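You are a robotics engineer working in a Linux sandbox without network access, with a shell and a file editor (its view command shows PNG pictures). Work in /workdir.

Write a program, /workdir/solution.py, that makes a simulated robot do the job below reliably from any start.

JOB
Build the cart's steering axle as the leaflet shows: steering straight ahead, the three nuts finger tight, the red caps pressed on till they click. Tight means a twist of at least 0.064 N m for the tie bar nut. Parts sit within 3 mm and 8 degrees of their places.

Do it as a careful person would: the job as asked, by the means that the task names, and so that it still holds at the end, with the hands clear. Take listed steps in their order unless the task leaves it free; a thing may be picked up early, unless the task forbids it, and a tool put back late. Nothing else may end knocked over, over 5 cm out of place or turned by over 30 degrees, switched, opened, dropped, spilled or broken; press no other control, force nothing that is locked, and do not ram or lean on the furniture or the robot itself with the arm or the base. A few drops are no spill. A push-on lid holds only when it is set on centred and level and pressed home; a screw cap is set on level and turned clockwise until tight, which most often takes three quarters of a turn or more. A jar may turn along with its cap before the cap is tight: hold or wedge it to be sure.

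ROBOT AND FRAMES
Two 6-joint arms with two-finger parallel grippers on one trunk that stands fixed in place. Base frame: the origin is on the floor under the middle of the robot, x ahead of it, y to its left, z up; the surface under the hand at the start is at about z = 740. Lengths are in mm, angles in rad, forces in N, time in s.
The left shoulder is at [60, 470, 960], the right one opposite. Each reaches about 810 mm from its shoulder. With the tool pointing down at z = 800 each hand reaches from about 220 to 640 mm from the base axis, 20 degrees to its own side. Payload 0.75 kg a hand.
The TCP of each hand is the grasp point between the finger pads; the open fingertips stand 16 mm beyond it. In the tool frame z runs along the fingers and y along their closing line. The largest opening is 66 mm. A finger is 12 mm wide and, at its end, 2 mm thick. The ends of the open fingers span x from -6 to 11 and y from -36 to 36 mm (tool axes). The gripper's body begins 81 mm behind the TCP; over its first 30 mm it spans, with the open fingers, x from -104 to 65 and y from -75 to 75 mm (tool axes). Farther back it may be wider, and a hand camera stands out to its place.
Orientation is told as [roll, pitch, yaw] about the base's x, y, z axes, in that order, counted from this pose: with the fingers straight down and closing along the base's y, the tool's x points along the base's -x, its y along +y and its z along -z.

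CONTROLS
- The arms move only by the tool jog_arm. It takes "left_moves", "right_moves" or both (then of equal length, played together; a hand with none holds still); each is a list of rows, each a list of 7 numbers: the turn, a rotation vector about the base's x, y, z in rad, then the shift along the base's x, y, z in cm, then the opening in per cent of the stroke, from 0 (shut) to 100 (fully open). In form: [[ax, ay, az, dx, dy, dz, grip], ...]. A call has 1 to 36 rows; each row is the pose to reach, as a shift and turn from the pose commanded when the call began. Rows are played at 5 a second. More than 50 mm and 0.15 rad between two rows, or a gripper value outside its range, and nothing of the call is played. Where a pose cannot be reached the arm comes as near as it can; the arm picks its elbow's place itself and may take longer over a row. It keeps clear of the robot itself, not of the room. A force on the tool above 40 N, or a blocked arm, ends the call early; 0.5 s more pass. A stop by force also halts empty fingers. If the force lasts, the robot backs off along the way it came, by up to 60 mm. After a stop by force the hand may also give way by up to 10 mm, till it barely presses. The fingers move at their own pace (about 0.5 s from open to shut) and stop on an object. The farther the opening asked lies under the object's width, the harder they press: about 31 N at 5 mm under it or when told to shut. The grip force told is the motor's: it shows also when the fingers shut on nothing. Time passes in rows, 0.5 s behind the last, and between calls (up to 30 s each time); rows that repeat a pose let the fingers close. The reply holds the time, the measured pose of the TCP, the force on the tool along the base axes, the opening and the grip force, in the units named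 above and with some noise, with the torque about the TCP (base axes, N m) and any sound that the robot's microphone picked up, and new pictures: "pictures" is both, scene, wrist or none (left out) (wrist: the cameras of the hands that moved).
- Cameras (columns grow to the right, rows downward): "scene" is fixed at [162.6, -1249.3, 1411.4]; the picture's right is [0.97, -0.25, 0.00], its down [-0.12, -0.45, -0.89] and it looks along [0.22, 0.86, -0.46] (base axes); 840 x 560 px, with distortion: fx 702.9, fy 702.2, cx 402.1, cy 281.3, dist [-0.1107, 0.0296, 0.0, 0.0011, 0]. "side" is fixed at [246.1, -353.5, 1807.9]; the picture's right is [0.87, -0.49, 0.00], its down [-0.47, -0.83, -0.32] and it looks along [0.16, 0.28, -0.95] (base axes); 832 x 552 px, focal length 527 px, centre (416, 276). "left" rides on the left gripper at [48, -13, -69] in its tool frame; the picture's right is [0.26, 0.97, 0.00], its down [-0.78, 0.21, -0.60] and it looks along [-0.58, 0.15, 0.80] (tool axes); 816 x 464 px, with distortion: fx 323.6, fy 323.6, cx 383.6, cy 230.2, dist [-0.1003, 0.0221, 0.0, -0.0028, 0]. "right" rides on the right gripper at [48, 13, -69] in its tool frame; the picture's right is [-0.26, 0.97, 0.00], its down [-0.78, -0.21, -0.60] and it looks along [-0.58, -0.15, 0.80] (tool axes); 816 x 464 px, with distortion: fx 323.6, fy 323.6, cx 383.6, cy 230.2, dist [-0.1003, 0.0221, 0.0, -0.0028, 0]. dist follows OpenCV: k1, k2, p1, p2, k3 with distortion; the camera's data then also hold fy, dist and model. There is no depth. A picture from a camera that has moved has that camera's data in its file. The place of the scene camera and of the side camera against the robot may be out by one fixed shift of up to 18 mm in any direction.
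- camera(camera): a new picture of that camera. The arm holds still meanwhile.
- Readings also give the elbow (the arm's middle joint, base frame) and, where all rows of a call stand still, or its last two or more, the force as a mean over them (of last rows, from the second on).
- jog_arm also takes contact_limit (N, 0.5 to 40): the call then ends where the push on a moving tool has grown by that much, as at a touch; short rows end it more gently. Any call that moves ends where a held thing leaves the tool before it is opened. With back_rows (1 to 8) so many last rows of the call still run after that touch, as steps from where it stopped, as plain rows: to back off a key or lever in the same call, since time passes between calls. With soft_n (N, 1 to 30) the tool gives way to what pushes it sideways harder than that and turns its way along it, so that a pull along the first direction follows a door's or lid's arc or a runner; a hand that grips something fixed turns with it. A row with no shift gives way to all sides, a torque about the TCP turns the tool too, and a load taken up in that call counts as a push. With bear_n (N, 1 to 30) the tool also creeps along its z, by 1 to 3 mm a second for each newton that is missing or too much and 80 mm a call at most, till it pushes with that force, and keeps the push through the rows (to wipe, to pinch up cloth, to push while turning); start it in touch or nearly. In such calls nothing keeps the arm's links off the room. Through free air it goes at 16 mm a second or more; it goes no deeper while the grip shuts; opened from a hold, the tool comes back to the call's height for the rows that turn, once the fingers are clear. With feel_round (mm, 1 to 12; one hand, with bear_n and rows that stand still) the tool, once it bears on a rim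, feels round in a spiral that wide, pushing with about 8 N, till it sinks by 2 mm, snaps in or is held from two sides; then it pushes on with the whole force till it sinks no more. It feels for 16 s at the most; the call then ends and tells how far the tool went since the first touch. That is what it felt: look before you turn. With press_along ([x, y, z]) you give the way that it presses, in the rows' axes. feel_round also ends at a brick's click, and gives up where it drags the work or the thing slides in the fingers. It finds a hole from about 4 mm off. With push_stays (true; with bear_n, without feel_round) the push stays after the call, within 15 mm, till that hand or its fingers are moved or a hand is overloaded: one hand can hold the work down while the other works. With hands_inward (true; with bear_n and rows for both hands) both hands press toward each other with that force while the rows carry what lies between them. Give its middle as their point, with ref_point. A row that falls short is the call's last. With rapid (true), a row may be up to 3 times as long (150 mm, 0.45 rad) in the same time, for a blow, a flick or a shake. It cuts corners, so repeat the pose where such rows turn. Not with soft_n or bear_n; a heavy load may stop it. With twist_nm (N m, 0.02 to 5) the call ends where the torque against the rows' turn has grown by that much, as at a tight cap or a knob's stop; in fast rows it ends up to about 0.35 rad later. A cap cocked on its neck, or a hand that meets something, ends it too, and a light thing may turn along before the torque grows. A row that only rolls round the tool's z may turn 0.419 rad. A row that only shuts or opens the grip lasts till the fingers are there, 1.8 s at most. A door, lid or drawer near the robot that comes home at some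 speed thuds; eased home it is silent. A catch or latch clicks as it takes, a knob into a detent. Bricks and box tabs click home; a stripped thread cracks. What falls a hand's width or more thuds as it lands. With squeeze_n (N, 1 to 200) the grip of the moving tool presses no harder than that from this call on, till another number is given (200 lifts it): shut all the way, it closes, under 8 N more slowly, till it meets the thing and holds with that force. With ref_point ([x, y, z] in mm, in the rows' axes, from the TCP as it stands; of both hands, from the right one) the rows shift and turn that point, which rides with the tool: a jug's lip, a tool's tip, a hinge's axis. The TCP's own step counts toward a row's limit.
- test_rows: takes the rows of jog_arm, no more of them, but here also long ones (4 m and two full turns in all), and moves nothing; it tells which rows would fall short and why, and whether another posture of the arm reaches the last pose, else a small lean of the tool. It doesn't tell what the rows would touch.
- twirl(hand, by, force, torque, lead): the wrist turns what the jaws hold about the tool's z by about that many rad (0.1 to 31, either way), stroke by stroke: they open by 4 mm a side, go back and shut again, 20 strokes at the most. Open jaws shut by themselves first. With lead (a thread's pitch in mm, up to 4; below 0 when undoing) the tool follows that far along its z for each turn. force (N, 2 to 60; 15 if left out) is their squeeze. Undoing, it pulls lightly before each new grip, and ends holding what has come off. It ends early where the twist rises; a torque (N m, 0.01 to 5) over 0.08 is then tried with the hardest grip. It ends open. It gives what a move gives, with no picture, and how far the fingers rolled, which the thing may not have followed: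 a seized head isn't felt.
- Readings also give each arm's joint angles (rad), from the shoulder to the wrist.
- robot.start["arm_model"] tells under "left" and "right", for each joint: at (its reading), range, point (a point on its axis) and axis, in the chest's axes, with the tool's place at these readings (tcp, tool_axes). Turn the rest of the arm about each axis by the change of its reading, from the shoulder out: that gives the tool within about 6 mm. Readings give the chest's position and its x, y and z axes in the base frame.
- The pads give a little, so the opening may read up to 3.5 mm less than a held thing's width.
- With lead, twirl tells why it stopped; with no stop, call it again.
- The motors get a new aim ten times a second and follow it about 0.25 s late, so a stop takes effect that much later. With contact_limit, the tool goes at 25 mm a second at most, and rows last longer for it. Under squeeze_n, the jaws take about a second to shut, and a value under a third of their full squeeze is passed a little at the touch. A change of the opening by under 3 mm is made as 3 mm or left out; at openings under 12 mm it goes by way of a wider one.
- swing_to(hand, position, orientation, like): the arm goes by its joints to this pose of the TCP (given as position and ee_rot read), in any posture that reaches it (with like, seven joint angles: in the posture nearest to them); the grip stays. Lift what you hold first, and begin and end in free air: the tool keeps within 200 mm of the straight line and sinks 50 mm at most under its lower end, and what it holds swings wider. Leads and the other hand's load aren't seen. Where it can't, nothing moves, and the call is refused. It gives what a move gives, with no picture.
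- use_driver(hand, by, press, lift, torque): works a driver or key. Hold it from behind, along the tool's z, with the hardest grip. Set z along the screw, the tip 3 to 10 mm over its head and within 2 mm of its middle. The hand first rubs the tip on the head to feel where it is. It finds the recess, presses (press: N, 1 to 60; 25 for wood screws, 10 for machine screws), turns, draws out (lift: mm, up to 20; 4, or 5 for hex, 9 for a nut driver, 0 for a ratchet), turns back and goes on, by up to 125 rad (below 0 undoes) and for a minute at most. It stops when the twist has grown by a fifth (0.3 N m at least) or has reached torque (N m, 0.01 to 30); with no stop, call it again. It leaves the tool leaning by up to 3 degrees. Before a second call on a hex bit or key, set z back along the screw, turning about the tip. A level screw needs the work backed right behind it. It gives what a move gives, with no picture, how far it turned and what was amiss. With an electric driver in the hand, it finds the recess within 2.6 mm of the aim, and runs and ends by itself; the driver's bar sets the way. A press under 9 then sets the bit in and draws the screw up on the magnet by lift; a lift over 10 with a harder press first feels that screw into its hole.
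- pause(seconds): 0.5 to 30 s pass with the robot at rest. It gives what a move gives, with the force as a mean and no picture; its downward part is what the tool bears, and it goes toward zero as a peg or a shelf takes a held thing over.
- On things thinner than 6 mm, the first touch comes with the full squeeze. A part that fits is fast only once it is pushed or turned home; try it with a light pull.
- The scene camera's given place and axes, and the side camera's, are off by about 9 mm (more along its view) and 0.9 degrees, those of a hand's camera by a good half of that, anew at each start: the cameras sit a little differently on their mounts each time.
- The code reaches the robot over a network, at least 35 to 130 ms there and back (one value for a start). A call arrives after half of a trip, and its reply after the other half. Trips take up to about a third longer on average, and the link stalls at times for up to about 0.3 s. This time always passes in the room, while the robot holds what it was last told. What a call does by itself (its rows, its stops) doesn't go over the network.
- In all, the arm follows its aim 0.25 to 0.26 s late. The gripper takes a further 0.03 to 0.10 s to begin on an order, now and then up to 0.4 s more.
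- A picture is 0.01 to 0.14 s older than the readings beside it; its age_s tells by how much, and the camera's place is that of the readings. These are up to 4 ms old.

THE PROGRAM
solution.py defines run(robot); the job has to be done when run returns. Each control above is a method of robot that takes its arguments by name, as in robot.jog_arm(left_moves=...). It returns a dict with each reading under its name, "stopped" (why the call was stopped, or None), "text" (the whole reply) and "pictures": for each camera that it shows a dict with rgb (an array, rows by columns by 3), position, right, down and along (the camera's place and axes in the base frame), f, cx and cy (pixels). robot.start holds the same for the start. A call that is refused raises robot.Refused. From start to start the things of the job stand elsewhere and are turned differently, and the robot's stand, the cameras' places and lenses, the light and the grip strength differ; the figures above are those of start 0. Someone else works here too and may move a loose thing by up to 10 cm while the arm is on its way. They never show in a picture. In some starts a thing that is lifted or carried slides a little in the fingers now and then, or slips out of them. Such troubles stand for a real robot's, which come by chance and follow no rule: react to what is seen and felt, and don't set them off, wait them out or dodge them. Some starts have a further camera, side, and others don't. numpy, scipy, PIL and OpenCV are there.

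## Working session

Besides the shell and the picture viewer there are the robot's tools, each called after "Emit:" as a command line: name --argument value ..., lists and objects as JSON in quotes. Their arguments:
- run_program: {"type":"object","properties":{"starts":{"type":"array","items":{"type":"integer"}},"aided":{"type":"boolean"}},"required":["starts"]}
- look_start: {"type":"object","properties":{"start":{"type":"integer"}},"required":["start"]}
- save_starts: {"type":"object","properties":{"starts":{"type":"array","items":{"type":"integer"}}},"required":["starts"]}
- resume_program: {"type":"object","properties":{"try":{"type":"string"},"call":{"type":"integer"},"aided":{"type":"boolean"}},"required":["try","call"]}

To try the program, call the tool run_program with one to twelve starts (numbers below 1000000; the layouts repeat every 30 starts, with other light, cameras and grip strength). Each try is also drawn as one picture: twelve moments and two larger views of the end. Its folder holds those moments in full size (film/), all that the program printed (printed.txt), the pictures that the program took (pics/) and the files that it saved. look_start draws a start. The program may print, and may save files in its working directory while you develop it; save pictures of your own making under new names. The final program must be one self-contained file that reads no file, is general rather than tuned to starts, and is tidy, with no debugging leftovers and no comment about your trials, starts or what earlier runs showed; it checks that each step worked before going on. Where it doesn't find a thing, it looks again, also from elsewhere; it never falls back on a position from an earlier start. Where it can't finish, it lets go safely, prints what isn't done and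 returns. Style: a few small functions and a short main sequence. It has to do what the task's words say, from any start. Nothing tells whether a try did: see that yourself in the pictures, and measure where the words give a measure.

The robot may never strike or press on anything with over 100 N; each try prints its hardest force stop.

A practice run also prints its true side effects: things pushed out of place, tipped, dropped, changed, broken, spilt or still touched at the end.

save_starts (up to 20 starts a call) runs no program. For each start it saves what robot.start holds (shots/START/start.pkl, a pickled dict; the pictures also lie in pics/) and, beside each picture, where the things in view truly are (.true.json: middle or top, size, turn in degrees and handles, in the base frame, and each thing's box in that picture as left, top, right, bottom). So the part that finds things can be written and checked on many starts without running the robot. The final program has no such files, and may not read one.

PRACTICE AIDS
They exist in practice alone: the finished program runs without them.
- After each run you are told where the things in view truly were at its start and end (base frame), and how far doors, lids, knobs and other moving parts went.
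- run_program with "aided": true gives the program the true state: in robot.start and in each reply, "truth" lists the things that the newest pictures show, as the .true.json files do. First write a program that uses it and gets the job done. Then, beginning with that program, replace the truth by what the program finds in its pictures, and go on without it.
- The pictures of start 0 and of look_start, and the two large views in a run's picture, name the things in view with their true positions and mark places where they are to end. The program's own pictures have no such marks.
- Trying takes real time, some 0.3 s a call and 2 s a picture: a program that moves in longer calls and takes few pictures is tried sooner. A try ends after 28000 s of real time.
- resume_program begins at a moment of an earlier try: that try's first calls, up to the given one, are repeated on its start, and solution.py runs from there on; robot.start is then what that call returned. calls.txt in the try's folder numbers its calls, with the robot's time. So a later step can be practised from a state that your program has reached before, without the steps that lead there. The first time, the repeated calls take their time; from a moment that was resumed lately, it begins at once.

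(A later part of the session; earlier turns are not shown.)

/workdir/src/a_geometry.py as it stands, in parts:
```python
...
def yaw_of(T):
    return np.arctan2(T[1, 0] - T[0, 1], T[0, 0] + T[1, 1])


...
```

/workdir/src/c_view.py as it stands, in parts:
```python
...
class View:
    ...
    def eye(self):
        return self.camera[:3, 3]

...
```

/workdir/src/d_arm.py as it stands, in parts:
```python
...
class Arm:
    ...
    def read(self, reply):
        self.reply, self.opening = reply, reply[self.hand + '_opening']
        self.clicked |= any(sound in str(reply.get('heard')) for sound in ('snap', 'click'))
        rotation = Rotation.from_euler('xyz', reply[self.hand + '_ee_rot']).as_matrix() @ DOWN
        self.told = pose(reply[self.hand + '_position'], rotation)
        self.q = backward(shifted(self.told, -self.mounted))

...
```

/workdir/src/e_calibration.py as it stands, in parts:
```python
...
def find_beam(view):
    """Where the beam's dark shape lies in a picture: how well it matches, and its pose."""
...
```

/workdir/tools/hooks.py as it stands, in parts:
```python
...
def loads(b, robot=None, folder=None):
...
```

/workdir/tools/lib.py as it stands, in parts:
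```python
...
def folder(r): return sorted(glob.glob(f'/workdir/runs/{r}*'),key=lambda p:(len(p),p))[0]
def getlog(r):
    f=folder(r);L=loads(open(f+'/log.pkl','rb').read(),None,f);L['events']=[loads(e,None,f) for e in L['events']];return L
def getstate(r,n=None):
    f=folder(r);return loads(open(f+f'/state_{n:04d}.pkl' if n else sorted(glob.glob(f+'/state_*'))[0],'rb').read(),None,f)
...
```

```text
[982 2087s] track left knuckle 0.41 [-0.06  0.19  0.21] -5.4
[982 2087s] steer -5.0 [2.6, -2.5, -1.5] 21.8
[983 2088s] track left knuckle 0.36 [0.21 0.48 0.1 ] 0.4
[983 2088s] steer -0.4 [4.6, -5.1, -0.8] 21.8
[988 2099s] track right knuckle 0.56 [0.4  0.3  0.66] -0.4
[990 2106s] track left knuckle 0.58 [ 0.01  0.66 -0.55] 0.4
[992 2113s] track yoke 0.7 [-0.17 -0.17  0.54] -0.3
[993 2115s] track right knuckle 0.42 [-0.24  0.15  0.5 ] -0.4
[995 2122s] track left knuckle 0.6 [ 0.17  0.46 -0.26] 0.4
[995 2122s] MARK drawbar pin
[998 2134s] examine drawbar pin 0.97 [ -99.95 -200.97   22.03] moved [ 0.66  0.62 -0.  ] tilt 0
[998 2134s] plan right 0.3 True [-78.    -0.33   6.7 ] tilt 0
[1001 2138s] at grasp [ 0.49  0.57 -0.68 -0.06 -0.19 -0.03]
[1002 2140s] gripped [ 0.1  -0.05 -0.9  -0.12 -0.1  -0.03] 18.6 of 20.0
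[1003 2142s] in hand 0.62 18.6 [ 0.66  0.32 -0.8 ] [-0.01  1.95 -0.  ]
[1005 2145s] in hand 0.8 18.6 [0.66 0.64 0.36] [0.01 0.1  0.02]
[1005 2145s] track yoke 0.48 [0.05 0.28 0.53] -0.8
[1007 2147s] lined up [0. 0.] [-0.3  -0.51 31.53  0.06 -0.05  0.05]
[1008 2148s] threading [-0.89 -0.89 21.09 -0.32  0.3   0.02] rise 30 [-1.8, -1.8, -0.1]
[1009 2149s] down 0 [-0.13  0.3   5.61 -0.08  0.13 -0.01] [0.1, 0.4, 0.9]
[1010 2150s] down 0 [ 0.33  1.91  1.74  0.23 -0.12  0.03] [-0.5, -0.3, 5.3]
[1013 2155s] track yoke 0.47 [-0.11  0.4   0.5 ] -2.3
[1013 2155s] seat drawbar pin 0.85 0.85 [ 0.63 -0.05  3.42]
[1013 2155s] MARK set_steering
[1014 2159s] track yoke 0.72 [ 0.16 -0.16  0.76] -2.0
[1018 2165s] at grasp [-0.04  0.5  -0.23  0.    0.22  0.25]
[1019 2167s] gripped [ 0.15  0.61 -0.32  0.01  0.16  0.25] 21.8 of 22.0
[1020 2168s] track right knuckle 0.39 [0.2  0.35 0.52] -0.9
[1020 2168s] steer -0.4 [-5.5, -2.9, 0.6] 21.8
[1024 2174s] track right knuckle 0.49 [ 0.28  0.44 -0.39] -0.5
[1026 2180s] track left knuckle 0.6 [ 0.1   0.21 -0.43] -1.9
[1031 2190s] at grasp [ 0.53 -0.97  0.64  0.05 -0.15  0.15]
[1032 2192s] gripped [ 0.72 -1.13  0.18 -0.13 -0.29 -0.46] 21.8 of 22.0
[1033 2193s] track right knuckle 0.35 [ 0.34 -0.08  0.48] -0.7
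[1033 2193s] steer 1.1 [-6.8, -2.8, 1.5] 21.8
[1034 2194s] track right knuckle 0.33 [ 0.05 -0.38  0.33] 0.7
[1034 2194s] steer 2.9 [-3.0, -2.3, 4.5] 21.8
[1038 2201s] track yoke 0.71 [-0.02 -0.15  0.28] -0.8
[1039 2204s] track right knuckle 0.48 [-0.06  0.26  0.78] 0.1
[1041 2210s] track left knuckle 0.59 [ 0.09  0.54 -0.35] -0.9
The steering axle is built.
[1043 2214s] MARK end
real s 4428 cpu s 321

start 83: the program ran to its end; ended at 2193 s after 1058 calls; force stops 0; side effects: none; picture: runs/029_start83/film.png
truly, at the start (base frame, mm): left steering knuckle middle [472.0, 296.0, 768.0], turned -90.0 degrees; right steering knuckle middle [434.0, -255.0, 768.0], turned 48.0 degrees; steering yoke middle [451.0, -385.0, 768.0], turned -90.0 degrees; steering tie bar middle [531.0, 0.0, 768.0], turned -90.0 degrees; thrust collar middle [458.0, 220.0, 756.0], turned 71.0 degrees; link spacer middle [262.0, 274.0, 757.0], turned -180.0 degrees; tie bar washer middle [335.0, -232.0, 762.0], turned -90.0 degrees; thrust collar middle [295.0, -7.0, 756.0], turned 68.0 degrees; link spacer middle [291.0, 49.0, 757.0], turned -55.0 degrees; tie bar washer middle [335.0, -284.0, 762.0], turned -90.0 degrees; thrust collar middle [422.0, 403.0, 756.0], turned -159.0 degrees; link spacer middle [380.0, 439.0, 745.0], turned 171.0 degrees; tie bar washer middle [335.0, -336.0, 762.0], turned -90.0 degrees; drawbar pin middle [231.0, -142.0, 762.0], turned -12.0 degrees; tie bar nut middle [555.0, -234.0, 756.0], turned -165.0 degrees; kingpin cap middle [397.0, 313.0, 759.0], turned -98.0 degrees
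truly, at the end (base frame, mm): left steering knuckle middle [418.0, 167.0, 800.0], turned -91.0 degrees; right steering knuckle middle [416.0, -167.0, 800.0], turned -90.0 degrees; steering yoke middle [376.0, 0.0, 801.0], turned -91.0 degrees; steering tie bar middle [458.0, 0.0, 801.0], turned -90.0 degrees; thrust collar middle [379.0, 141.0, 781.0], turned 60.0 degrees; link spacer middle [458.0, -140.0, 794.0], turned 61.0 degrees; tie bar washer middle [458.0, -140.0, 804.0], turned -80.0 degrees; thrust collar middle [378.0, -139.0, 781.0], turned 69.0 degrees; link spacer middle [459.0, 139.0, 794.0], turned -86.0 degrees; tie bar washer middle [459.0, 139.0, 804.0], turned -85.0 degrees; thrust collar middle [379.0, 0.0, 781.0], turned 133.0 degrees; link spacer middle [458.0, -1.0, 794.0], turned -40.0 degrees; tie bar washer middle [458.0, 0.0, 804.0], turned 126.0 degrees; drawbar pin middle [301.0, 1.0, 784.0], turned 24.0 degrees; tie bar nut middle [458.0, -1.0, 809.0], turned 55.0 degrees; kingpin cap middle [378.0, -140.0, 825.0], turned -160.0 degrees
0.8 [6.7, 7.3, -2.1] 21.6
[995 2072s] track right knuckle 0.33 [ 0.33  0.22 -0.14] -1.0
[995 2072s] steer -5.8 [5.0, 4.8, -5.1] 21.6
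[999 2077s] track right knuckle 0.45 [0.59 0.25 0.18] -1.1
[1001 2084s] track left knuckle 0.62 [0.77 0.36 0.72] -0.6
[1002 2086s] track yoke 0.62 [ 0.21 -0.14  0.31] -0.2
[1004 2093s] track right knuckle 0.62 [ 0.33  0.95 -0.23] -1.4
[1006 2099s] track left knuckle 0.61 [0.86 0.21 0.63] -0.4
[1006 2099s] MARK drawbar pin
[1009 2113s] examine drawbar pin 0.79 [-147.16 -140.83   10.15] moved [-0.24  0.82  0.02] tilt 0
[1009 2113s] plan right 0.4 True [-78.    0.4   6.7] tilt 0
[1012 2117s] at grasp [ 1.43  1.25  0.32  0.27 -0.15 -0.12]
[1014 2120s] gripped [ 0.15 -0.37 -0.87  0.02 -0.02 -0.12] 18.5 of 20.0
[1015 2121s] in hand 0.21 18.5 [-0.07  0.29  0.13] [-0.05 -0.   -0.  ]
[1017 2125s] in hand 0.8 18.5 [-0.27  0.73 -0.71] [0.09 3.43 0.  ]
[1017 2125s] track yoke 0.56 [0.82 1.32 0.88] -1.0
[1021 2129s] lined up [0. 0.] [ 0.41 -0.72 34.33 -0.46 -0.14  0.08]
[1022 2131s] threading [-0.78 -1.07 22.12 -0.04  0.27 -0.27] rise 30 [-0.2, 0.4, 1.2]
[1023 2132s] down 0 [-0.5  -0.64  7.39  0.08  0.26 -0.22] [-0.1, -0.4, 2.2]
[1024 2133s] down 0 [-0.05  0.83  2.39  0.32 -0.04 -0.23] [0.0, -0.6, 5.1]
[1027 2137s] track yoke 0.52 [1.02 1.3  1.11] -2.2
[1027 2137s] seat drawbar pin 0.74 0.83 [ 0.25 -0.42  3.42]
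[1027 2137s] MARK set_steering
[1028 2139s] track yoke 0.57 [0.57 1.05 0.29] -2.0
[1032 2145s] at grasp [-0.03  0.17  0.2   0.05  0.12 -0.08]
[1033 2146s] gripped [-0.16  0.17 -0.23  0.16  0.19 -0.02] 21.6 of 22.0
[1034 2147s] track right knuckle 0.32 [ 0.34  0.86 -0.65] -1.9
[1034 2147s] steer -0.3 [-2.5, -2.0, 1.3] 21.6
[1035 2149s] track right knuckle 0.36 [ 0.5   0.39 -0.66] -0.9
[1035 2149s] steer 1.3 [-3.2, -2.5, 1.6] 21.6
[1036 2150s] track right knuckle 0.35 [ 0.64  0.45 -0.72] -0.6
[1036 2150s] steer 2.1 [-3.7, -2.2, 2.2] 21.6
[1040 2156s] track right knuckle 0.43 [ 0.93  0.51 -0.16] -0.7
[1042 2162s] track left knuckle 0.6 [ 0.57 -0.02  0.85] -1.3
[1047 2172s] at grasp [-0.33 -0.18 -1.06 -0.28  0.06 -0.05]
[1048 2174s] gripped [-0.09  0.22 -1.3   0.01  0.08  0.07] 21.6 of 22.0
[1049 2174s] track right knuckle 0.34 [ 0.53  0.42 -0.77] 0.3
[1049 2174s] steer 0.6 [-5.0, -4.1, 3.3] 21.6
[1053 2180s] track yoke 0.57 [ 0.4  -0.09 -0.23] -0.3
[1054 2182s] track right knuckle 0.5 [0.3  0.08 0.3 ] 0.8
[1056 2189s] track left knuckle 0.59 [1.06 0.41 0.91] -0.7
The steering axle is built.
[1058 2193s] MARK end
real s 4432 cpu s 338

start 84: the program ran to its end; ended at 2565 s after 984 calls; force stops 0; side effects: none; picture: runs/029_start84/film.png
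truly, at the start (base frame, mm): left steering knuckle middle [627.0, 222.0, 768.0], turned 151.0 degrees; right steering knuckle middle [697.0, -332.0, 758.0], turned -80.0 degrees; steering yoke middle [542.0, -460.0, 768.0], turned 90.0 degrees; steering tie bar middle [631.0, -50.0, 768.0], turned -90.0 degrees; thrust collar middle [581.0, 72.0, 756.0], turned 66.0 degrees; link spacer middle [548.0, 3.0, 757.0], turned 162.0 degrees; tie bar washer middle [435.0, -282.0, 762.0], turned -90.0 degrees; thrust collar middle [566.0, 116.0, 756.0], turned 17.0 degrees; link spacer middle [431.0, 174.0, 757.0], turned -53.0 degrees; tie bar washer middle [435.0, -334.0, 762.0], turned -90.0 degrees; thrust collar middle [524.0, 366.0, 756.0], turned 150.0 degrees; link spacer middle [328.0, 123.0, 745.0], turned 61.0 degrees; tie bar washer middle [435.0, -386.0, 762.0], turned -90.0 degrees; drawbar pin middle [440.0, -245.0, 774.0], turned -33.0 degrees; tie bar nut middle [393.0, -387.0, 756.0], turned -105.0 degrees; kingpin cap middle [371.0, 286.0, 759.0], turned 163.0 degrees
truly, at the end (base frame, mm): left steering knuckle middle [521.0, 71.0, 800.0], turned -150.0 degrees; right steering knuckle middle [474.0, -237.0, 800.0], turned -150.0 degrees; steering yoke middle [477.0, -48.0, 801.0], turned -150.0 degrees; steering tie bar middle [588.0, -33.0, 754.0], turned -90.0 degrees; thrust collar middle [478.0, 90.0, 781.0], turned 121.0 degrees; link spacer middle [519.0, 21.0, 794.0], turned -44.0 degrees; tie bar washer middle [435.0, -282.0, 762.0], turned -90.0 degrees; thrust collar middle [478.0, -50.0, 781.0], turned 22.0 degrees; link spacer middle [519.0, -259.0, 794.0], turned -150.0 degrees; tie bar washer middle [435.0, -334.0, 762.0],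 turned -90.0 degrees; thrust collar middle [479.0, -190.0, 781.0], turned 125.0 degrees; link spacer middle [518.0, -119.0, 795.0], turned -14.0 degrees; tie bar washer middle [435.0, -386.0, 762.0], turned -90.0 degrees; drawbar pin middle [554.0, -327.0, 774.0], turned -53.0 degrees; tie bar nut middle [393.0, -387.0, 756.0], turned -105.0 degrees; kingpin cap middle [478.0, -50.0, 825.0], turned 125.0 degrees
] identify tie bar [-186. -122.] [-255. -147.  -10.] -0.0 0
[946 2409s] seek tie bar [ 30. 375.   5.]
[946 2409s] identify tie bar [108. -80.] [110.  17.   2.] 0.36 0
[946 2409s] identify tie bar [-186. -122.] [-255. -147.  -10.] -0.0 0
[948 2418s] seek tie bar [155. 250.   5.]
[950 2424s] seek tie bar [-95. 475.  -7.]
[950 2424s] identify tie bar [108. 130.] [111.  24.   2.] 0.08 0
[952 2433s] seek tie bar [-120.  250.    5.]
[952 2433s] identify tie bar [-186.  256.] [-267.  190.  -10.] -0.0 0
[955 2443s] seek tie bar [-145. -475.   -7.]
[955 2443s] identify tie bar [-186.  256.] [-267.  190.  -10.] -0.0 0
[957 2452s] seek tie bar [ 180. -250.    5.]
[959 2459s] seek tie bar [-20. -75.   7.]
[959 2459s] identify tie bar [108. 106.] [110.  47.   2.] 0.33 0
[959 2459s] identify tie bar [ 108. -104.] [110. -27.   2.] 0.18 0
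[961 2467s] examine tie bar 0.65 [109.42  16.88   1.68] moved [ -0.1  -29.94  -0.14] tilt 0
[963 2477s] examine tie bar 0.57 [109.34  16.81   1.73] moved [-0.08 -0.07  0.05] tilt 0
Trying again, as no hand can take the tie bar.
[963 2477s] MARK set_steering
[964 2481s] track yoke 0.6 [-0.1  -0.97  0.12] -59.8
[965 2483s] track right knuckle 0.58 [ 0.51 -0.66 -0.42] -60.0
[967 2489s] track left knuckle 0.57 [-0.47 -0.03  0.36] -59.7
[967 2489s] MARK tie bar
[970 2501s] seek tie bar [109.  17.   0.]
[970 2501s] identify tie bar [153.  -0.] [147.   9.  77.] -0.5 0
[970 2501s] identify tie bar [108.  10.] [110.  17.   2.] 0.55 0
[972 2510s] seek tie bar [109.  17.   0.]
[972 2510s] identify tie bar [153.  -0.] [153.  13.  77.] -0.51 0
[972 2510s] identify tie bar [108.  16.] [109.  17.   1.] 0.53 0
[974 2522s] seek tie bar [  30. -325.    5.]
[974 2522s] identify tie bar [153.  -0.] [167.  -2.  90.] -0.32 0
[974 2522s] identify tie bar [108.  16.] [110.  17.   1.] 0.51 0
[976 2532s] seek tie bar [ -95. -100.    5.]
[976 2532s] identify tie bar [153.  -0.] [150.   6.   2.] -0.53 0
[976 2532s] identify tie bar [108. -92.] [110.  -4.   2.] 0.28 0
[978 2542s] seek tie bar [ -95. -475.   -7.]
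[978 2542s] identify tie bar [108. -98.] [110. -20.   2.] 0.16 0
[980 2551s] examine tie bar 0.5 [109.76  -2.55   1.83] moved [-0.42 17.57 -0.06] tilt 0
[982 2557s] examine tie bar 0.55 [109.93  17.27   0.88] moved [ 0.17 19.82 -0.95] tilt 0
Trying again, as no hand can take the tie bar.
Stopped, as no hand can take the tie bar. Not done: the tie bar, the washers, the nuts, the drawbar pin, steering straight ahead.
[984 2565s] MARK end
real s 3803 cpu s 513

start 73: the program ran to its end; ended at 2108 s after 1047 calls; force stops 0; side effects: none; picture: runs/029_start73/film.png
truly, at the start (base frame, mm): left steering knuckle middle [623.0, 221.0, 768.0], turned -151.0 degrees; right steering knuckle middle [546.0, -310.0, 768.0], turned 157.0 degrees; steering yoke middle [627.0, -508.0, 756.0], turned 76.0 degrees; steering tie bar middle [631.0, -50.0, 768.0], turned -90.0 degrees; thrust collar middle [559.0, 0.0, 756.0], turned -163.0 degrees; link spacer middle [376.0, -51.0, 757.0], turned -152.0 degrees; tie bar washer middle [435.0, -282.0, 762.0], turned -90.0 degrees; thrust collar middle [492.0, 276.0, 756.0], turned 37.0 degrees; link spacer middle [424.0, 256.0, 757.0], turned 141.0 degrees; tie bar washer middle [435.0, -334.0, 762.0], turned -90.0 degrees; thrust collar middle [544.0, 343.0, 756.0], turned 55.0 degrees; link spacer middle [431.0, 310.0, 757.0], turned 45.0 degrees; tie bar washer middle [435.0, -386.0, 762.0], turned -90.0 degrees; drawbar pin middle [355.0, -188.0, 774.0], turned -25.0 degrees; tie bar nut middle [504.0, -416.0, 756.0], turned 117.0 degrees; kingpin cap middle [462.0, 146.0, 759.0], turned 84.0 degrees
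truly, at the end (base frame, mm): left steering knuckle middle [516.0, 118.0, 800.0], turned -89.0 degrees; right steering knuckle middle [517.0, -217.0, 800.0], turned -89.0 degrees; steering yoke middle [476.0, -50.0, 801.0], turned -89.0 degrees; steering tie bar middle [558.0, -48.0, 801.0], turned -90.0 degrees; thrust collar middle [478.0, 90.0, 781.0], turned -56.0 degrees; link spacer middle [558.0, -49.0, 794.0], turned -133.0 degrees; tie bar washer middle [558.0, -188.0, 804.0], turned -88.0 degrees; thrust collar middle [478.0, -50.0, 781.0], turned 10.0 degrees; link spacer middle [557.0, 91.0, 794.0], turned 66.0 degrees; tie bar washer middle [558.0, 92.0, 804.0], turned -50.0 degrees; thrust collar middle [479.0, -190.0, 781.0], turned -49.0 degrees; link spacer middle [558.0, -189.0, 794.0], turned -5.0 degrees; tie bar washer middle [559.0, -49.0, 804.0], turned -75.0 degrees; drawbar pin middle [401.0, -50.0, 784.0], turned -7.0 degrees; tie bar nut middle [558.0, -188.0, 809.0], turned -177.0 degrees; kingpin cap middle [478.0, 90.0, 825.0], turned 100.0 degrees
7] -10.5
[983 1977s] steer -9.1 [-4.0, 7.4, 2.3] 32.5
[984 1979s] track yoke 0.8 [0.74 0.34 0.39] -2.0
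[984 1979s] steer -0.3 [-5.1, 9.7, 2.8] 32.5
[985 1980s] track yoke 0.79 [0.82 0.37 0.13] 0.2
[985 1980s] steer 1.7 [-5.0, 8.5, 2.7] 32.5
[990 1992s] track right knuckle 0.53 [0.67 0.33 0.44] -0.2
[992 1999s] track left knuckle 0.47 [0.81 0.54 0.08] -0.5
[994 2006s] track yoke 0.61 [ 0.95  0.45 -0.08] 0.7
[995 2008s] track right knuckle 0.49 [ 0.35 -0.37  0.19] 0.1
[997 2014s] track left knuckle 0.5 [0.63 0.47 0.03] -0.2
[997 2014s] MARK drawbar pin
[1000 2026s] examine drawbar pin 0.78 [-122.02 -137.59   21.98] moved [0.78 0.49 0.04] tilt 0
[1000 2026s] plan right 0.3 True [-77.99  -0.92   6.7 ] tilt 0
[1003 2030s] at grasp [ 0.65  0.6   0.56 -0.06  0.07  0.12]
[1004 2031s] gripped [ 1.47  0.36  0.38  0.3   0.07 -0.28] 18.4 of 20.0
[1005 2033s] in hand 0.75 18.4 [ 0.16 -0.06 -0.24] [-0.08 -0.7  -0.01]
[1007 2036s] in hand 0.87 18.4 [-0.11 -0.14 -0.48] [-0.16 -0.34 -0.02]
[1007 2036s] track yoke 0.62 [0.13 0.3  0.46] 0.1
[1008 2037s] lined up [0. 0.] [ 0.21 -0.54 31.98 -0.3   0.39  0.02]
[1009 2038s] threading [ 1.06 -0.99 20.19  0.14 -0.09 -0.18] rise 30 [1.9, 1.8, 1.5]
[1010 2040s] down 0 [ 0.62 -1.71  4.3   0.14 -0.08 -0.16] [-0.1, 0.5, 0.7]
[1011 2041s] down 0 [ 1.15 -0.13  2.11  0.21 -0.39 -0.27] [-4.1, -3.6, 5.0]
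[1014 2045s] track yoke 0.57 [0.28 0.49 0.45] -0.5
[1014 2045s] seat drawbar pin 0.92 0.87 [ 0.67 -0.36  3.4 ]
[1014 2045s] MARK set_steering
[1015 2048s] track yoke 0.72 [-0.2   0.12  0.16] -0.6
[1016 2050s] track right knuckle 0.62 [-0.2  -0.25 -0.15] -1.3
[1020 2058s] at grasp [ 3.4  -0.09  2.31  0.14 -0.82  0.02]
[1023 2061s] gripped [ 1.61 -0.6   0.88  0.05 -0.41 -0.1 ] 21.4 of 22.0
[1024 2062s] track right knuckle 0.38 [ 0.3   0.57 -0.44] -0.7
[1024 2062s] steer 0.0 [-7.6, -5.0, 2.3] 21.4
[1025 2064s] track right knuckle 0.41 [ 0.7   0.24 -0.16] -0.4
[1025 2064s] steer 0.9 [-4.7, -3.2, -0.1] 21.4
[1030 2074s] track left knuckle 0.48 [ 0.18  0.42 -0.07] -1.1
[1035 2084s] at grasp [-1.11 -1.01 -2.18 -0.33  0.17 -0.16]
[1037 2087s] gripped [ 0.39  0.8   0.14 -0.17 -0.12  0.01] 21.4 of 22.0
[1038 2088s] track right knuckle 0.34 [0.89 0.14 0.58] 1.2
[1038 2088s] steer 0.7 [-4.0, -2.3, -0.2] 21.4
[1042 2095s] track yoke 0.63 [ 0.16  0.06 -0.36] 0.6
[1043 2097s] track right knuckle 0.58 [ 0.2  -0.31 -0.14] 1.1
[1045 2103s] track left knuckle 0.47 [ 0.72  0.7  -0.13] 0.8
The steering axle is built.
[1047 2108s] MARK end
real s 4496 cpu s 280

start 76: the program ran to its end; ended at 2329 s after 1127 calls; force stops 1, the hardest at 64 N; side effects: none; picture: runs/029_start76/film.png
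truly, at the start (base frame, mm): left steering knuckle middle [540.0, 229.0, 768.0], turned -72.0 degrees; right steering knuckle middle [471.0, -252.0, 768.0], turned -10.0 degrees; steering yoke middle [518.0, -439.0, 766.0], turned 174.0 degrees; steering tie bar middle [581.0, 0.0, 768.0], turned -90.0 degrees; thrust collar middle [288.0, 180.0, 752.0], turned -113.0 degrees; link spacer middle [436.0, 188.0, 757.0], turned 111.0 degrees; tie bar washer middle [385.0, -232.0, 762.0], turned -90.0 degrees; thrust collar middle [333.0, 12.0, 756.0], turned -76.0 degrees; link spacer middle [276.0, 224.0, 748.0], turned 93.0 degrees; tie bar washer middle [385.0, -284.0, 762.0], turned -90.0 degrees; thrust collar middle [476.0, 407.0, 756.0], turned 49.0 degrees; link spacer middle [313.0, 367.0, 757.0], turned -31.0 degrees; tie bar washer middle [385.0, -336.0, 762.0], turned -90.0 degrees; drawbar pin middle [342.0, -180.0, 774.0], turned 127.0 degrees; tie bar nut middle [596.0, -242.0, 756.0], turned -6.0 degrees; kingpin cap middle [360.0, 278.0, 759.0], turned 55.0 degrees
truly, at the end (base frame, mm): left steering knuckle middle [467.0, 167.0, 800.0], turned -91.0 degrees; right steering knuckle middle [467.0, -168.0, 800.0], turned -91.0 degrees; steering yoke middle [427.0, 0.0, 801.0], turned -90.0 degrees; steering tie bar middle [509.0, -1.0, 801.0], turned -90.0 degrees; thrust collar middle [429.0, 140.0, 781.0], turned 127.0 degrees; link spacer middle [509.0, -142.0, 794.0], turned 127.0 degrees; tie bar washer middle [509.0, 139.0, 804.0], turned 1.0 degrees; thrust collar middle [429.0, -139.0, 781.0], turned -97.0 degrees; link spacer middle [508.0, 138.0, 794.0], turned 35.0 degrees; tie bar washer middle [508.0, -141.0, 804.0], turned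 -74.0 degrees; thrust collar middle [429.0, 0.0, 781.0], turned 175.0 degrees; link spacer middle [509.0, 0.0, 794.0], turned -98.0 degrees; tie bar washer middle [509.0, 0.0, 804.0], turned -59.0 degrees; drawbar pin middle [352.0, 1.0, 784.0], turned 138.0 degrees; tie bar nut middle [509.0, -141.0, 809.0], turned 18.0 degrees; kingpin cap middle [429.0, 0.0, 825.0], turned 27.0 degrees
3.0, 810.0], -6.0, 1)]
[1072 2208s] track right knuckle 0.39 [-0.09 -0.87  0.01] -23.4
[1075 2212s] nut taken [-0.83 -1.32 -1.58 -0.26  0.6  -0.48] opening 12.3 height 0.5
[1076 2213s] CALL jog_arm stopped in row 3 (right hand): the torque grew by the amount asked; the commanded pose is now the measured one []
[1077 2214s] stroke True 0.02 False 12.0 [0.2, -1.1, 2.8] [0.07, -0.01, 0.06] [('ar nut', [501.0, -175.0, 809.0], -7.0, 1)]
[1079 2218s] track right knuckle 0.52 [0.47 0.9  0.06] -26.4
[1079 2218s] MARK set_steering
[1080 2220s] track yoke 0.64 [1.14 0.43 0.36] -25.2
[1085 2232s] at grasp [-0.26 -1.94  1.1  -0.25 -0.25 -0.03]
[1087 2235s] gripped [-0.93 -0.43  0.26  0.33  0.02  0.2 ] 32.2 of 32.0
[1088 2237s] track yoke 0.66 [0.65 0.8  0.34] -7.4
[1088 2237s] steer -8.0 [-2.2, 3.7, 0.0] 32.2
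[1089 2238s] track yoke 0.68 [0.65 0.85 0.52] -1.7
[1089 2238s] steer -2.3 [-2.8, 3.7, 0.0] 32.2
[1090 2240s] track yoke 0.67 [0.43 0.9  0.47] 0.2
[1090 2240s] steer -0.6 [-2.0, 4.0, -0.6] 32.2
[1095 2252s] track right knuckle 0.64 [1.37 0.81 0.25] -0.8
[1097 2258s] track left knuckle 0.7 [0.96 0.61 0.24] -0.7
[1098 2261s] track yoke 0.66 [ 0.71 -0.17  0.11] 0.6
[1100 2269s] track right knuckle 0.63 [0.93 0.77 0.09] -0.8
[1102 2276s] track left knuckle 0.67 [ 0.86  0.48 -0.22] -0.6
[1102 2276s] MARK drawbar pin
[1105 2289s] examine drawbar pin 0.97 [ -85.39 -179.64   22.09] moved [0.87 0.76 0.24] tilt 0
[1105 2289s] plan right 0.6 True [-78.    -0.46   6.7 ] tilt 0
[1108 2293s] at grasp [ 0.61 -0.09  1.42 -0.05 -0.27  0.08]
[1109 2295s] gripped [ 1.03  0.09  1.34  0.1  -0.26  0.19] 18.5 of 20.0
[1110 2296s] in hand 0.69 18.5 [ 0.48  0.03 -0.59] [-0.18 -0.62  0.01]
[1112 2299s] in hand 0.78 18.5 [ 0.1  -0.06 -0.12] [-0.1  -0.94 -0.  ]
[1112 2299s] track yoke 0.63 [0.75 0.17 0.18] 0.1
[1115 2303s] lined up [0. 0.] [-0.17  0.05 32.59  0.22  0.09 -0.13]
[1116 2304s] threading [ 0.88 -0.76 23.08 -0.06 -0.08 -0.11] rise 30 [0.5, 0.8, 0.7]
[1117 2305s] down 0 [ 0.39 -1.21  7.57 -0.06 -0.07 -0.21] [0.8, 0.2, 1.2]
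[1118 2306s] down 0 [ 1.13  0.81  2.3   0.19 -0.22  0.13] [-1.3, -2.4, 6.0]
[1121 2311s] track yoke 0.59 [0.48 0.14 0.04] -0.6
[1121 2311s] seat drawbar pin 0.97 0.98 [ 0.73 -0.27  3.66]
[1121 2311s] MARK set_steering
[1122 2316s] track yoke 0.78 [ 0.05 -0.19  0.07] -0.1
[1123 2317s] track right knuckle 0.53 [-0.23 -0.34 -0.2 ] -1.0
[1125 2324s] track left knuckle 0.67 [0.9  0.23 0.28] -0.9
The steering axle is built.
[1127 2328s] MARK end
real s 4759 cpu s 321
```

```bash
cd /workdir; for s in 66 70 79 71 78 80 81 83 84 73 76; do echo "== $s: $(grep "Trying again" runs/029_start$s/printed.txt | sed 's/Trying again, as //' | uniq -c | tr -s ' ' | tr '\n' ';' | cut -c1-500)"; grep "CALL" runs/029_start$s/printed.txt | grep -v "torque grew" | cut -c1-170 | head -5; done
```

```text
== 66:  1 the fingers have missed the thrust collar.;
== 70:  1 the right knuckle is not where it was seen.; 1 the red cap does not go on its pin.; 1 the washer is not between the fingers.; 1 no hand can take the nut.; 1 no nut is to be found.; 1 no hand can take the nut.; 1 no nut is to be found.; 1 no hand can take the nut.; 1 the fingers have missed the nut.; 2 no hand can take the nut.; 1 no nut is to be found.; 1 the fingers have missed the nut.; 1 no hand can take the nut.; 1 no nut is to be found.;
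[601 1281s] CALL jog_arm stopped in row 2 (right hand): the held thing left the tool; the commanded pose is now the measured one []
== 79: 
== 71:  1 the thrust collar has turned between the fingers.; 1 the thrust collar is not where it was seen.; 1 the left knuckle is not where it was seen.;
== 78:  1 the right knuckle is not where it was seen.; 1 the right knuckle sticks on its pin.; 2 the red cap does not go on its pin.; 1 the right arm was stopped on its way.; 9 the red cap does not go on its pin.;
[221 496s] CALL jog_arm stopped in row 3 (right hand): the held thing left the tool; the commanded pose is now the measured one []
[345 728s] CALL jog_arm stopped in row 7 (right hand): the force on the tool passed its limit at 57 N (the readings are from after the stop); the commanded pose is now th
== 80:  1 the tie bar is not on all three studs.;
== 81:  1 the thrust collar is not where it was seen.; 1 the fingers have missed the tie bar.;
== 83:  1 the thrust collar does not go on its pin.; 1 the spacer is not where it was seen.;
== 84:  1 a red cap does not click.; 1 no hand can take the spacer.; 1 the spacer lay under the steering.; 1 the tie bar is not between the fingers.; 1 the tie bar does not go on its pin.; 1 no hand can take the tie bar.; 1 no tie bar is to be found.; 2 no hand can take the tie bar.; 1 no tie bar is to be found.; 1 no hand can take the tie bar.; 1 no tie bar is to be found.; 3 no hand can take the tie bar.;
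== 73:  2 the thrust collar sticks on its pin.; 1 a red cap does not click.;
== 76:  1 the fingers have missed the yoke.; 2 the yoke sticks on its pin.; 1 the nut is not between the fingers.;
[165 420s] CALL jog_arm stopped in row 1 (right hand): the force on the tool passed its limit at 64 N (the readings are from after the stop); the commanded pose is now th
[848 1765s] CALL jog_arm stopped in row 5 (right hand): the held thing left the tool; the commanded pose is now the measured one []
```

```bash
cd /workdir; cat runs/029_start75/printed.txt | head; cat tools/pics.py; cat tools/ex.sh; cat tools/calls.py; python3 tools/pics.py 029_start75 20-38
```

```text
Stopped, as the left camera's pictures do not fit the jig. Not done: finding the parts, the thrust collars, the yoke and the knuckles, the red caps, the spacers, the tie bar, the washers, the nuts, the drawbar pin, steering straight ahead.
[40 128s] MARK end
real s 149 cpu s 20
"""pics.py RUN call... : the program's pictures at these calls (upright), tiled"""
exec(open('/workdir/tools/lib.py').read())
f=folder(sys.argv[1]);picfile(f,0,'left');a=[x for x in sys.argv[2:]]
calls=[]
for x in a:
    if '-' in x: lo,hi=map(int,x.split('-'));calls+=[c for c in sorted(_PF[f]) if lo<=c<=hi]
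    else: calls.append(int(x))
ims=[]
for c in calls:
    im=cv2.imread(_PF[f][c])[::-1,::-1].copy();im=(255*(im/255.)**.75).astype('u1')
    if len(calls)>6: im=cv2.resize(im,None,fx=.68,fy=.68,interpolation=cv2.INTER_AREA)
    cv2.putText(im,str(c),(4,16),0,.6,(0,0,255),2);ims.append(im)
tile(ims)
#!/bin/bash
# ex.sh RUN a b : printed lines of calls a..b
awk -v a=$2 -v b=$3 '{ if (match($0,/^\[[0-9]+ /)) n=substr($0,2,RLENGTH-2)+0; if (n>=a && n<=b) print }' /workdir/runs/$1/printed.txt | cut -c1-${4:-200}
"""calls.py RUN hand a b [truth-substring]: tool poses, forces"""
exec(open('/workdir/tools/lib.py').read())
r,hand,a,b=sys.argv[1:5];L=getlog(r);st=sorted(glob.glob(folder(r)+'/state_*'))
arm=[x for x in getstate(r).arms if x.hand==hand][0]
for n,name,k,o in L['calls']:
    if int(a)<=n<=int(b):
        arm.read(o);T=arm.tool();rows=k.get(hand+'_moves')
        print(n,name,len(rows) if rows else '',np.array(rows[-1][3:6])*10 if rows else '','pad',carry(T,PAD),'lean',round(np.degrees(angle_between(T[:3,2],-Z))),'F',o[hand+'_force'],'open',o[hand+'_opening'],o.get('heard') or '',(o['stopped'] or '')[:50])
        if len(sys.argv)>5:
            for t in o.get('truth',[]):
                if any(w in t['name'] for w in sys.argv[5].split(',')): print('      ',t['name'],t['centre'],t.get('yaw'),t.get('tilt'))
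```

View /workdir/v/a.png

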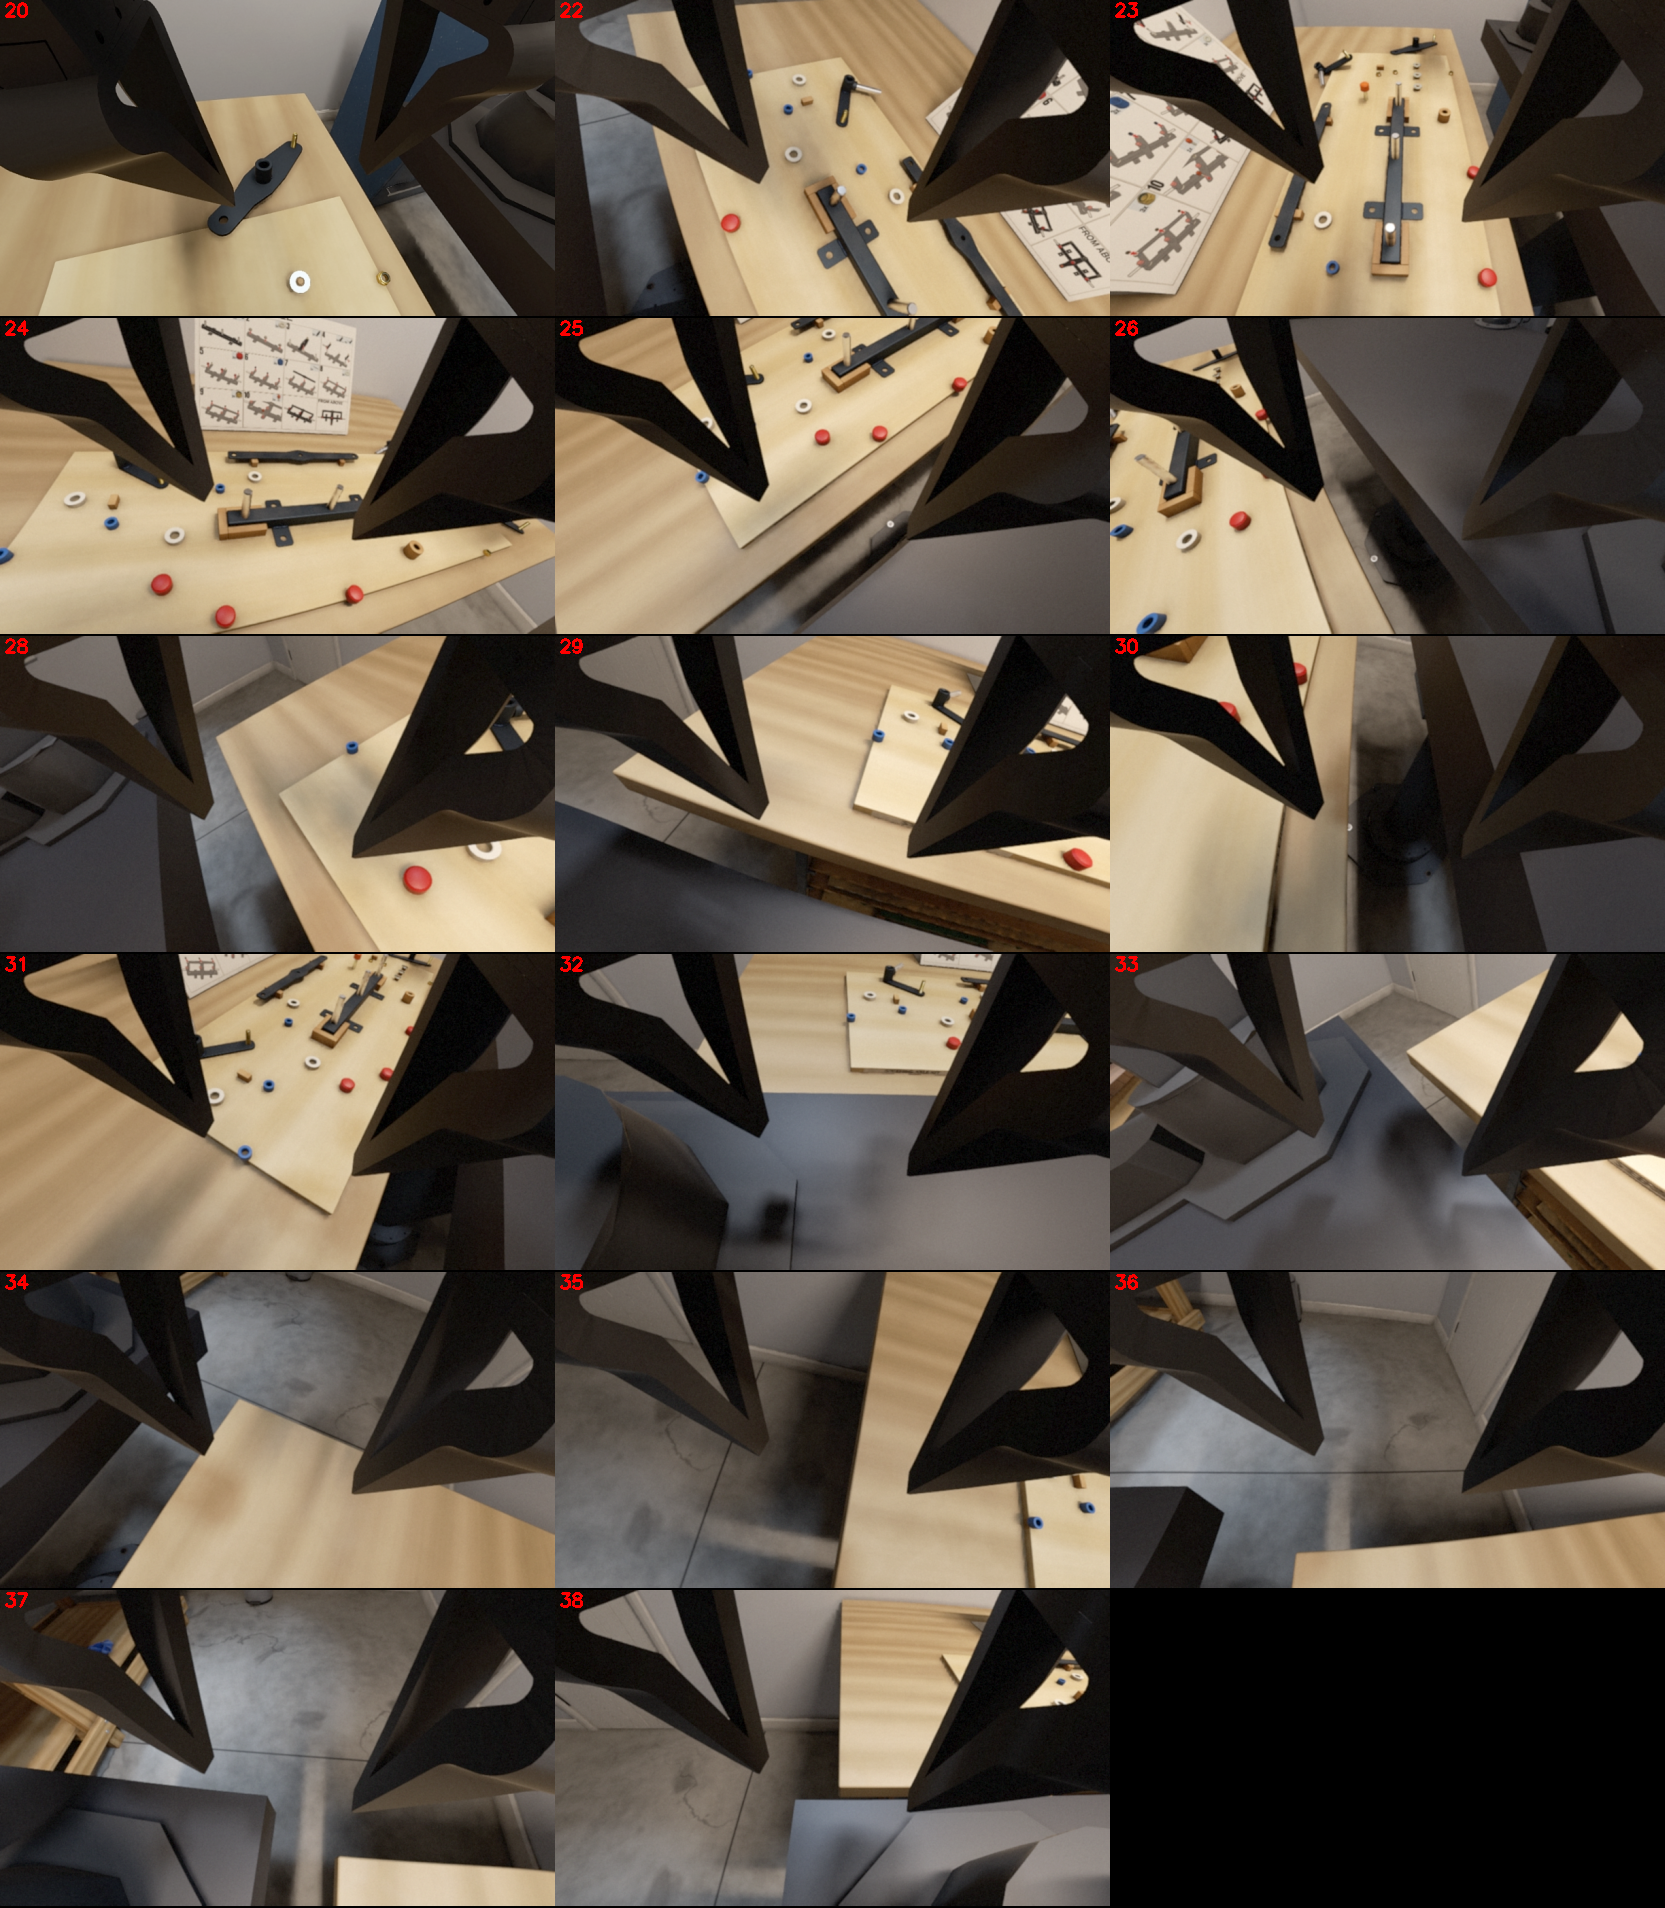

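```bash
cd /workdir; cat > /tmp/c1.py <<'EOF'
exec(open('/workdir/tools/lib.py').read())
say=lambda *a:None
r='029_start75';f=folder(r);L=getlog(r)
V=[loads(v,None,f) for v in L['views']]
for v in V:
    if v.call in (2,3,4,5,6,22,23,24):
        s,T=find_beam(v);print(v.call,v.hand,round(s,2),T[:2,3],round(yaw_of(T),2),v.eye.round(), v.gain)
EOF
python3 /tmp/c1.py; cat > /tmp/c2.py <<'EOF'
exec(open('/workdir/tools/lib.py').read())
for d in sorted(glob.glob('runs/02[89]_*')):
    r=os.path.basename(d)
    try: b=getstate(r)
    except Exception as e: continue
    print(r,*[(a.mounted-a.errors[:3]).round() for a in b.arms],*[a.errors[3:9]*57 for a in b.arms][:0],(b.arms[0].mounted-b.arms[0].errors[:3]-b.arms[1].mounted+b.arms[1].errors[:3]).round(), [round(a.errors[3]*57,1) for a in b.arms])
EOF
python3 /tmp/c2.py
```

```text
4 right 0.53 [  -3. -105.] 0.02 [-108.    4.  298.] [1.07 1.   0.86]
5 right 0.37 [-228.  228.] 0.06 [  10. -125.  306.] [1.04 0.97 0.84]
6 right 0.44 [ -12. -111.] -0.06 [-179. -122.  274.] [0.96 0.9  0.8 ]
22 left 0.45 [-222.  183.] -0.02 [-102.   -6.  296.] [0.96 0.93 0.84]
23 left 0.37 [  6. -81.] -0.06 [ -5. 127. 307.] [0.92 0.89 0.8 ]
24 left 0.43 [  0. -87.] -0.1 [-195.   94.  278.] [0.96 0.93 0.8 ]
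028_start30 [431. -52. 751.] [429. -48. 750.] [ 2. -3.  1.] [np.float64(0.8), np.float64(-1.1)]
028_start33 [431. -49. 754.] [422. -49. 750.] [9. 0. 4.] [np.float64(-0.2), np.float64(-1.0)]
028_start36 [433. -49. 753.] [423. -51. 751.] [9. 2. 2.] [np.float64(-0.9), np.float64(0.0)]
028_start38 [431. -48. 750.] [429. -49. 752.] [ 2.  1. -2.] [np.float64(-0.4), np.float64(0.1)]
028_start40 [423. -48. 753.] [432. -51. 748.] [-8.  3.  5.] [np.float64(-1.2), np.float64(0.2)]
028_start42 [432.  -1. 754.] [428.  -1. 751.] [ 4. -0.  2.] [np.float64(0.2), np.float64(0.3)]
028_start44 [423. -50. 753.] [424. -49. 750.] [-1. -1.  3.] [np.float64(-0.0), np.float64(0.4)]
028_start47 [429. -51. 753.] [430. -49. 750.] [-1. -2.  3.] [np.float64(-0.1), np.float64(-0.2)]
028_start49 [439. -51. 753.] [429. -48. 754.] [10. -3. -1.] [np.float64(-0.8), np.float64(-0.5)]
028_start55 [433. -51. 751.] [423. -49. 752.] [10. -3. -1.] [np.float64(0.1), np.float64(-1.0)]
028_start57 [377. -99. 754.] [377. -99. 749.] [-0.  0.  5.] [np.float64(-1.0), np.float64(-1.3)]
028_start58 [432. -50. 753.] [432. -47. 754.] [-0. -2. -2.] [np.float64(-0.2), np.float64(-0.9)]
029_start66 [433. -48. 752.] [423. -51. 750.] [10.  3.  2.] [np.float64(-0.9), np.float64(-0.0)]
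029_start70 [425. -49. 754.] [432. -51. 748.] [-7.  2.  6.] [np.float64(-1.2), np.float64(0.1)]
029_start71 [423.  -0. 751.] [428.  -0. 750.] [-5.  0.  1.] [np.float64(0.4), np.float64(0.4)]
029_start73 [481. -49. 752.] [480. -50. 751.] [1. 1. 1.] [np.float64(0.1), np.float64(-0.2)]
029_start75 [ 436. -102.  753.] [222. 197. 744.] [ 214. -299.    9.] [np.float64(0.6), np.float64(-0.9)]
029_start76 [439.   0. 754.] [435.   1. 753.] [ 4. -1.  1.] [np.float64(0.1), np.float64(-0.5)]
029_start78 [427. -44. 753.] [426. -50. 747.] [1. 6. 6.] [np.float64(-2.1), np.float64(-0.7)]
029_start79 [437. -49. 755.] [429. -50. 751.] [9. 0. 4.] [np.float64(-0.8), np.float64(-0.5)]
029_start80 [428. -50. 753.] [418. -53. 750.] [10.  3.  3.] [np.float64(-0.0), np.float64(0.8)]
029_start81 [488. -54. 755.] [478. -51. 751.] [10. -3.  4.] [np.float64(0.6), np.float64(-0.1)]
029_start83 [376.  -3. 754.] [384.  -2. 751.] [-8. -1.  2.] [np.float64(1.0), np.float64(1.2)]
029_start84 [486. -50. 752.] [482. -51. 751.] [4. 1. 0.] [np.float64(0.6), np.float64(0.1)]
```

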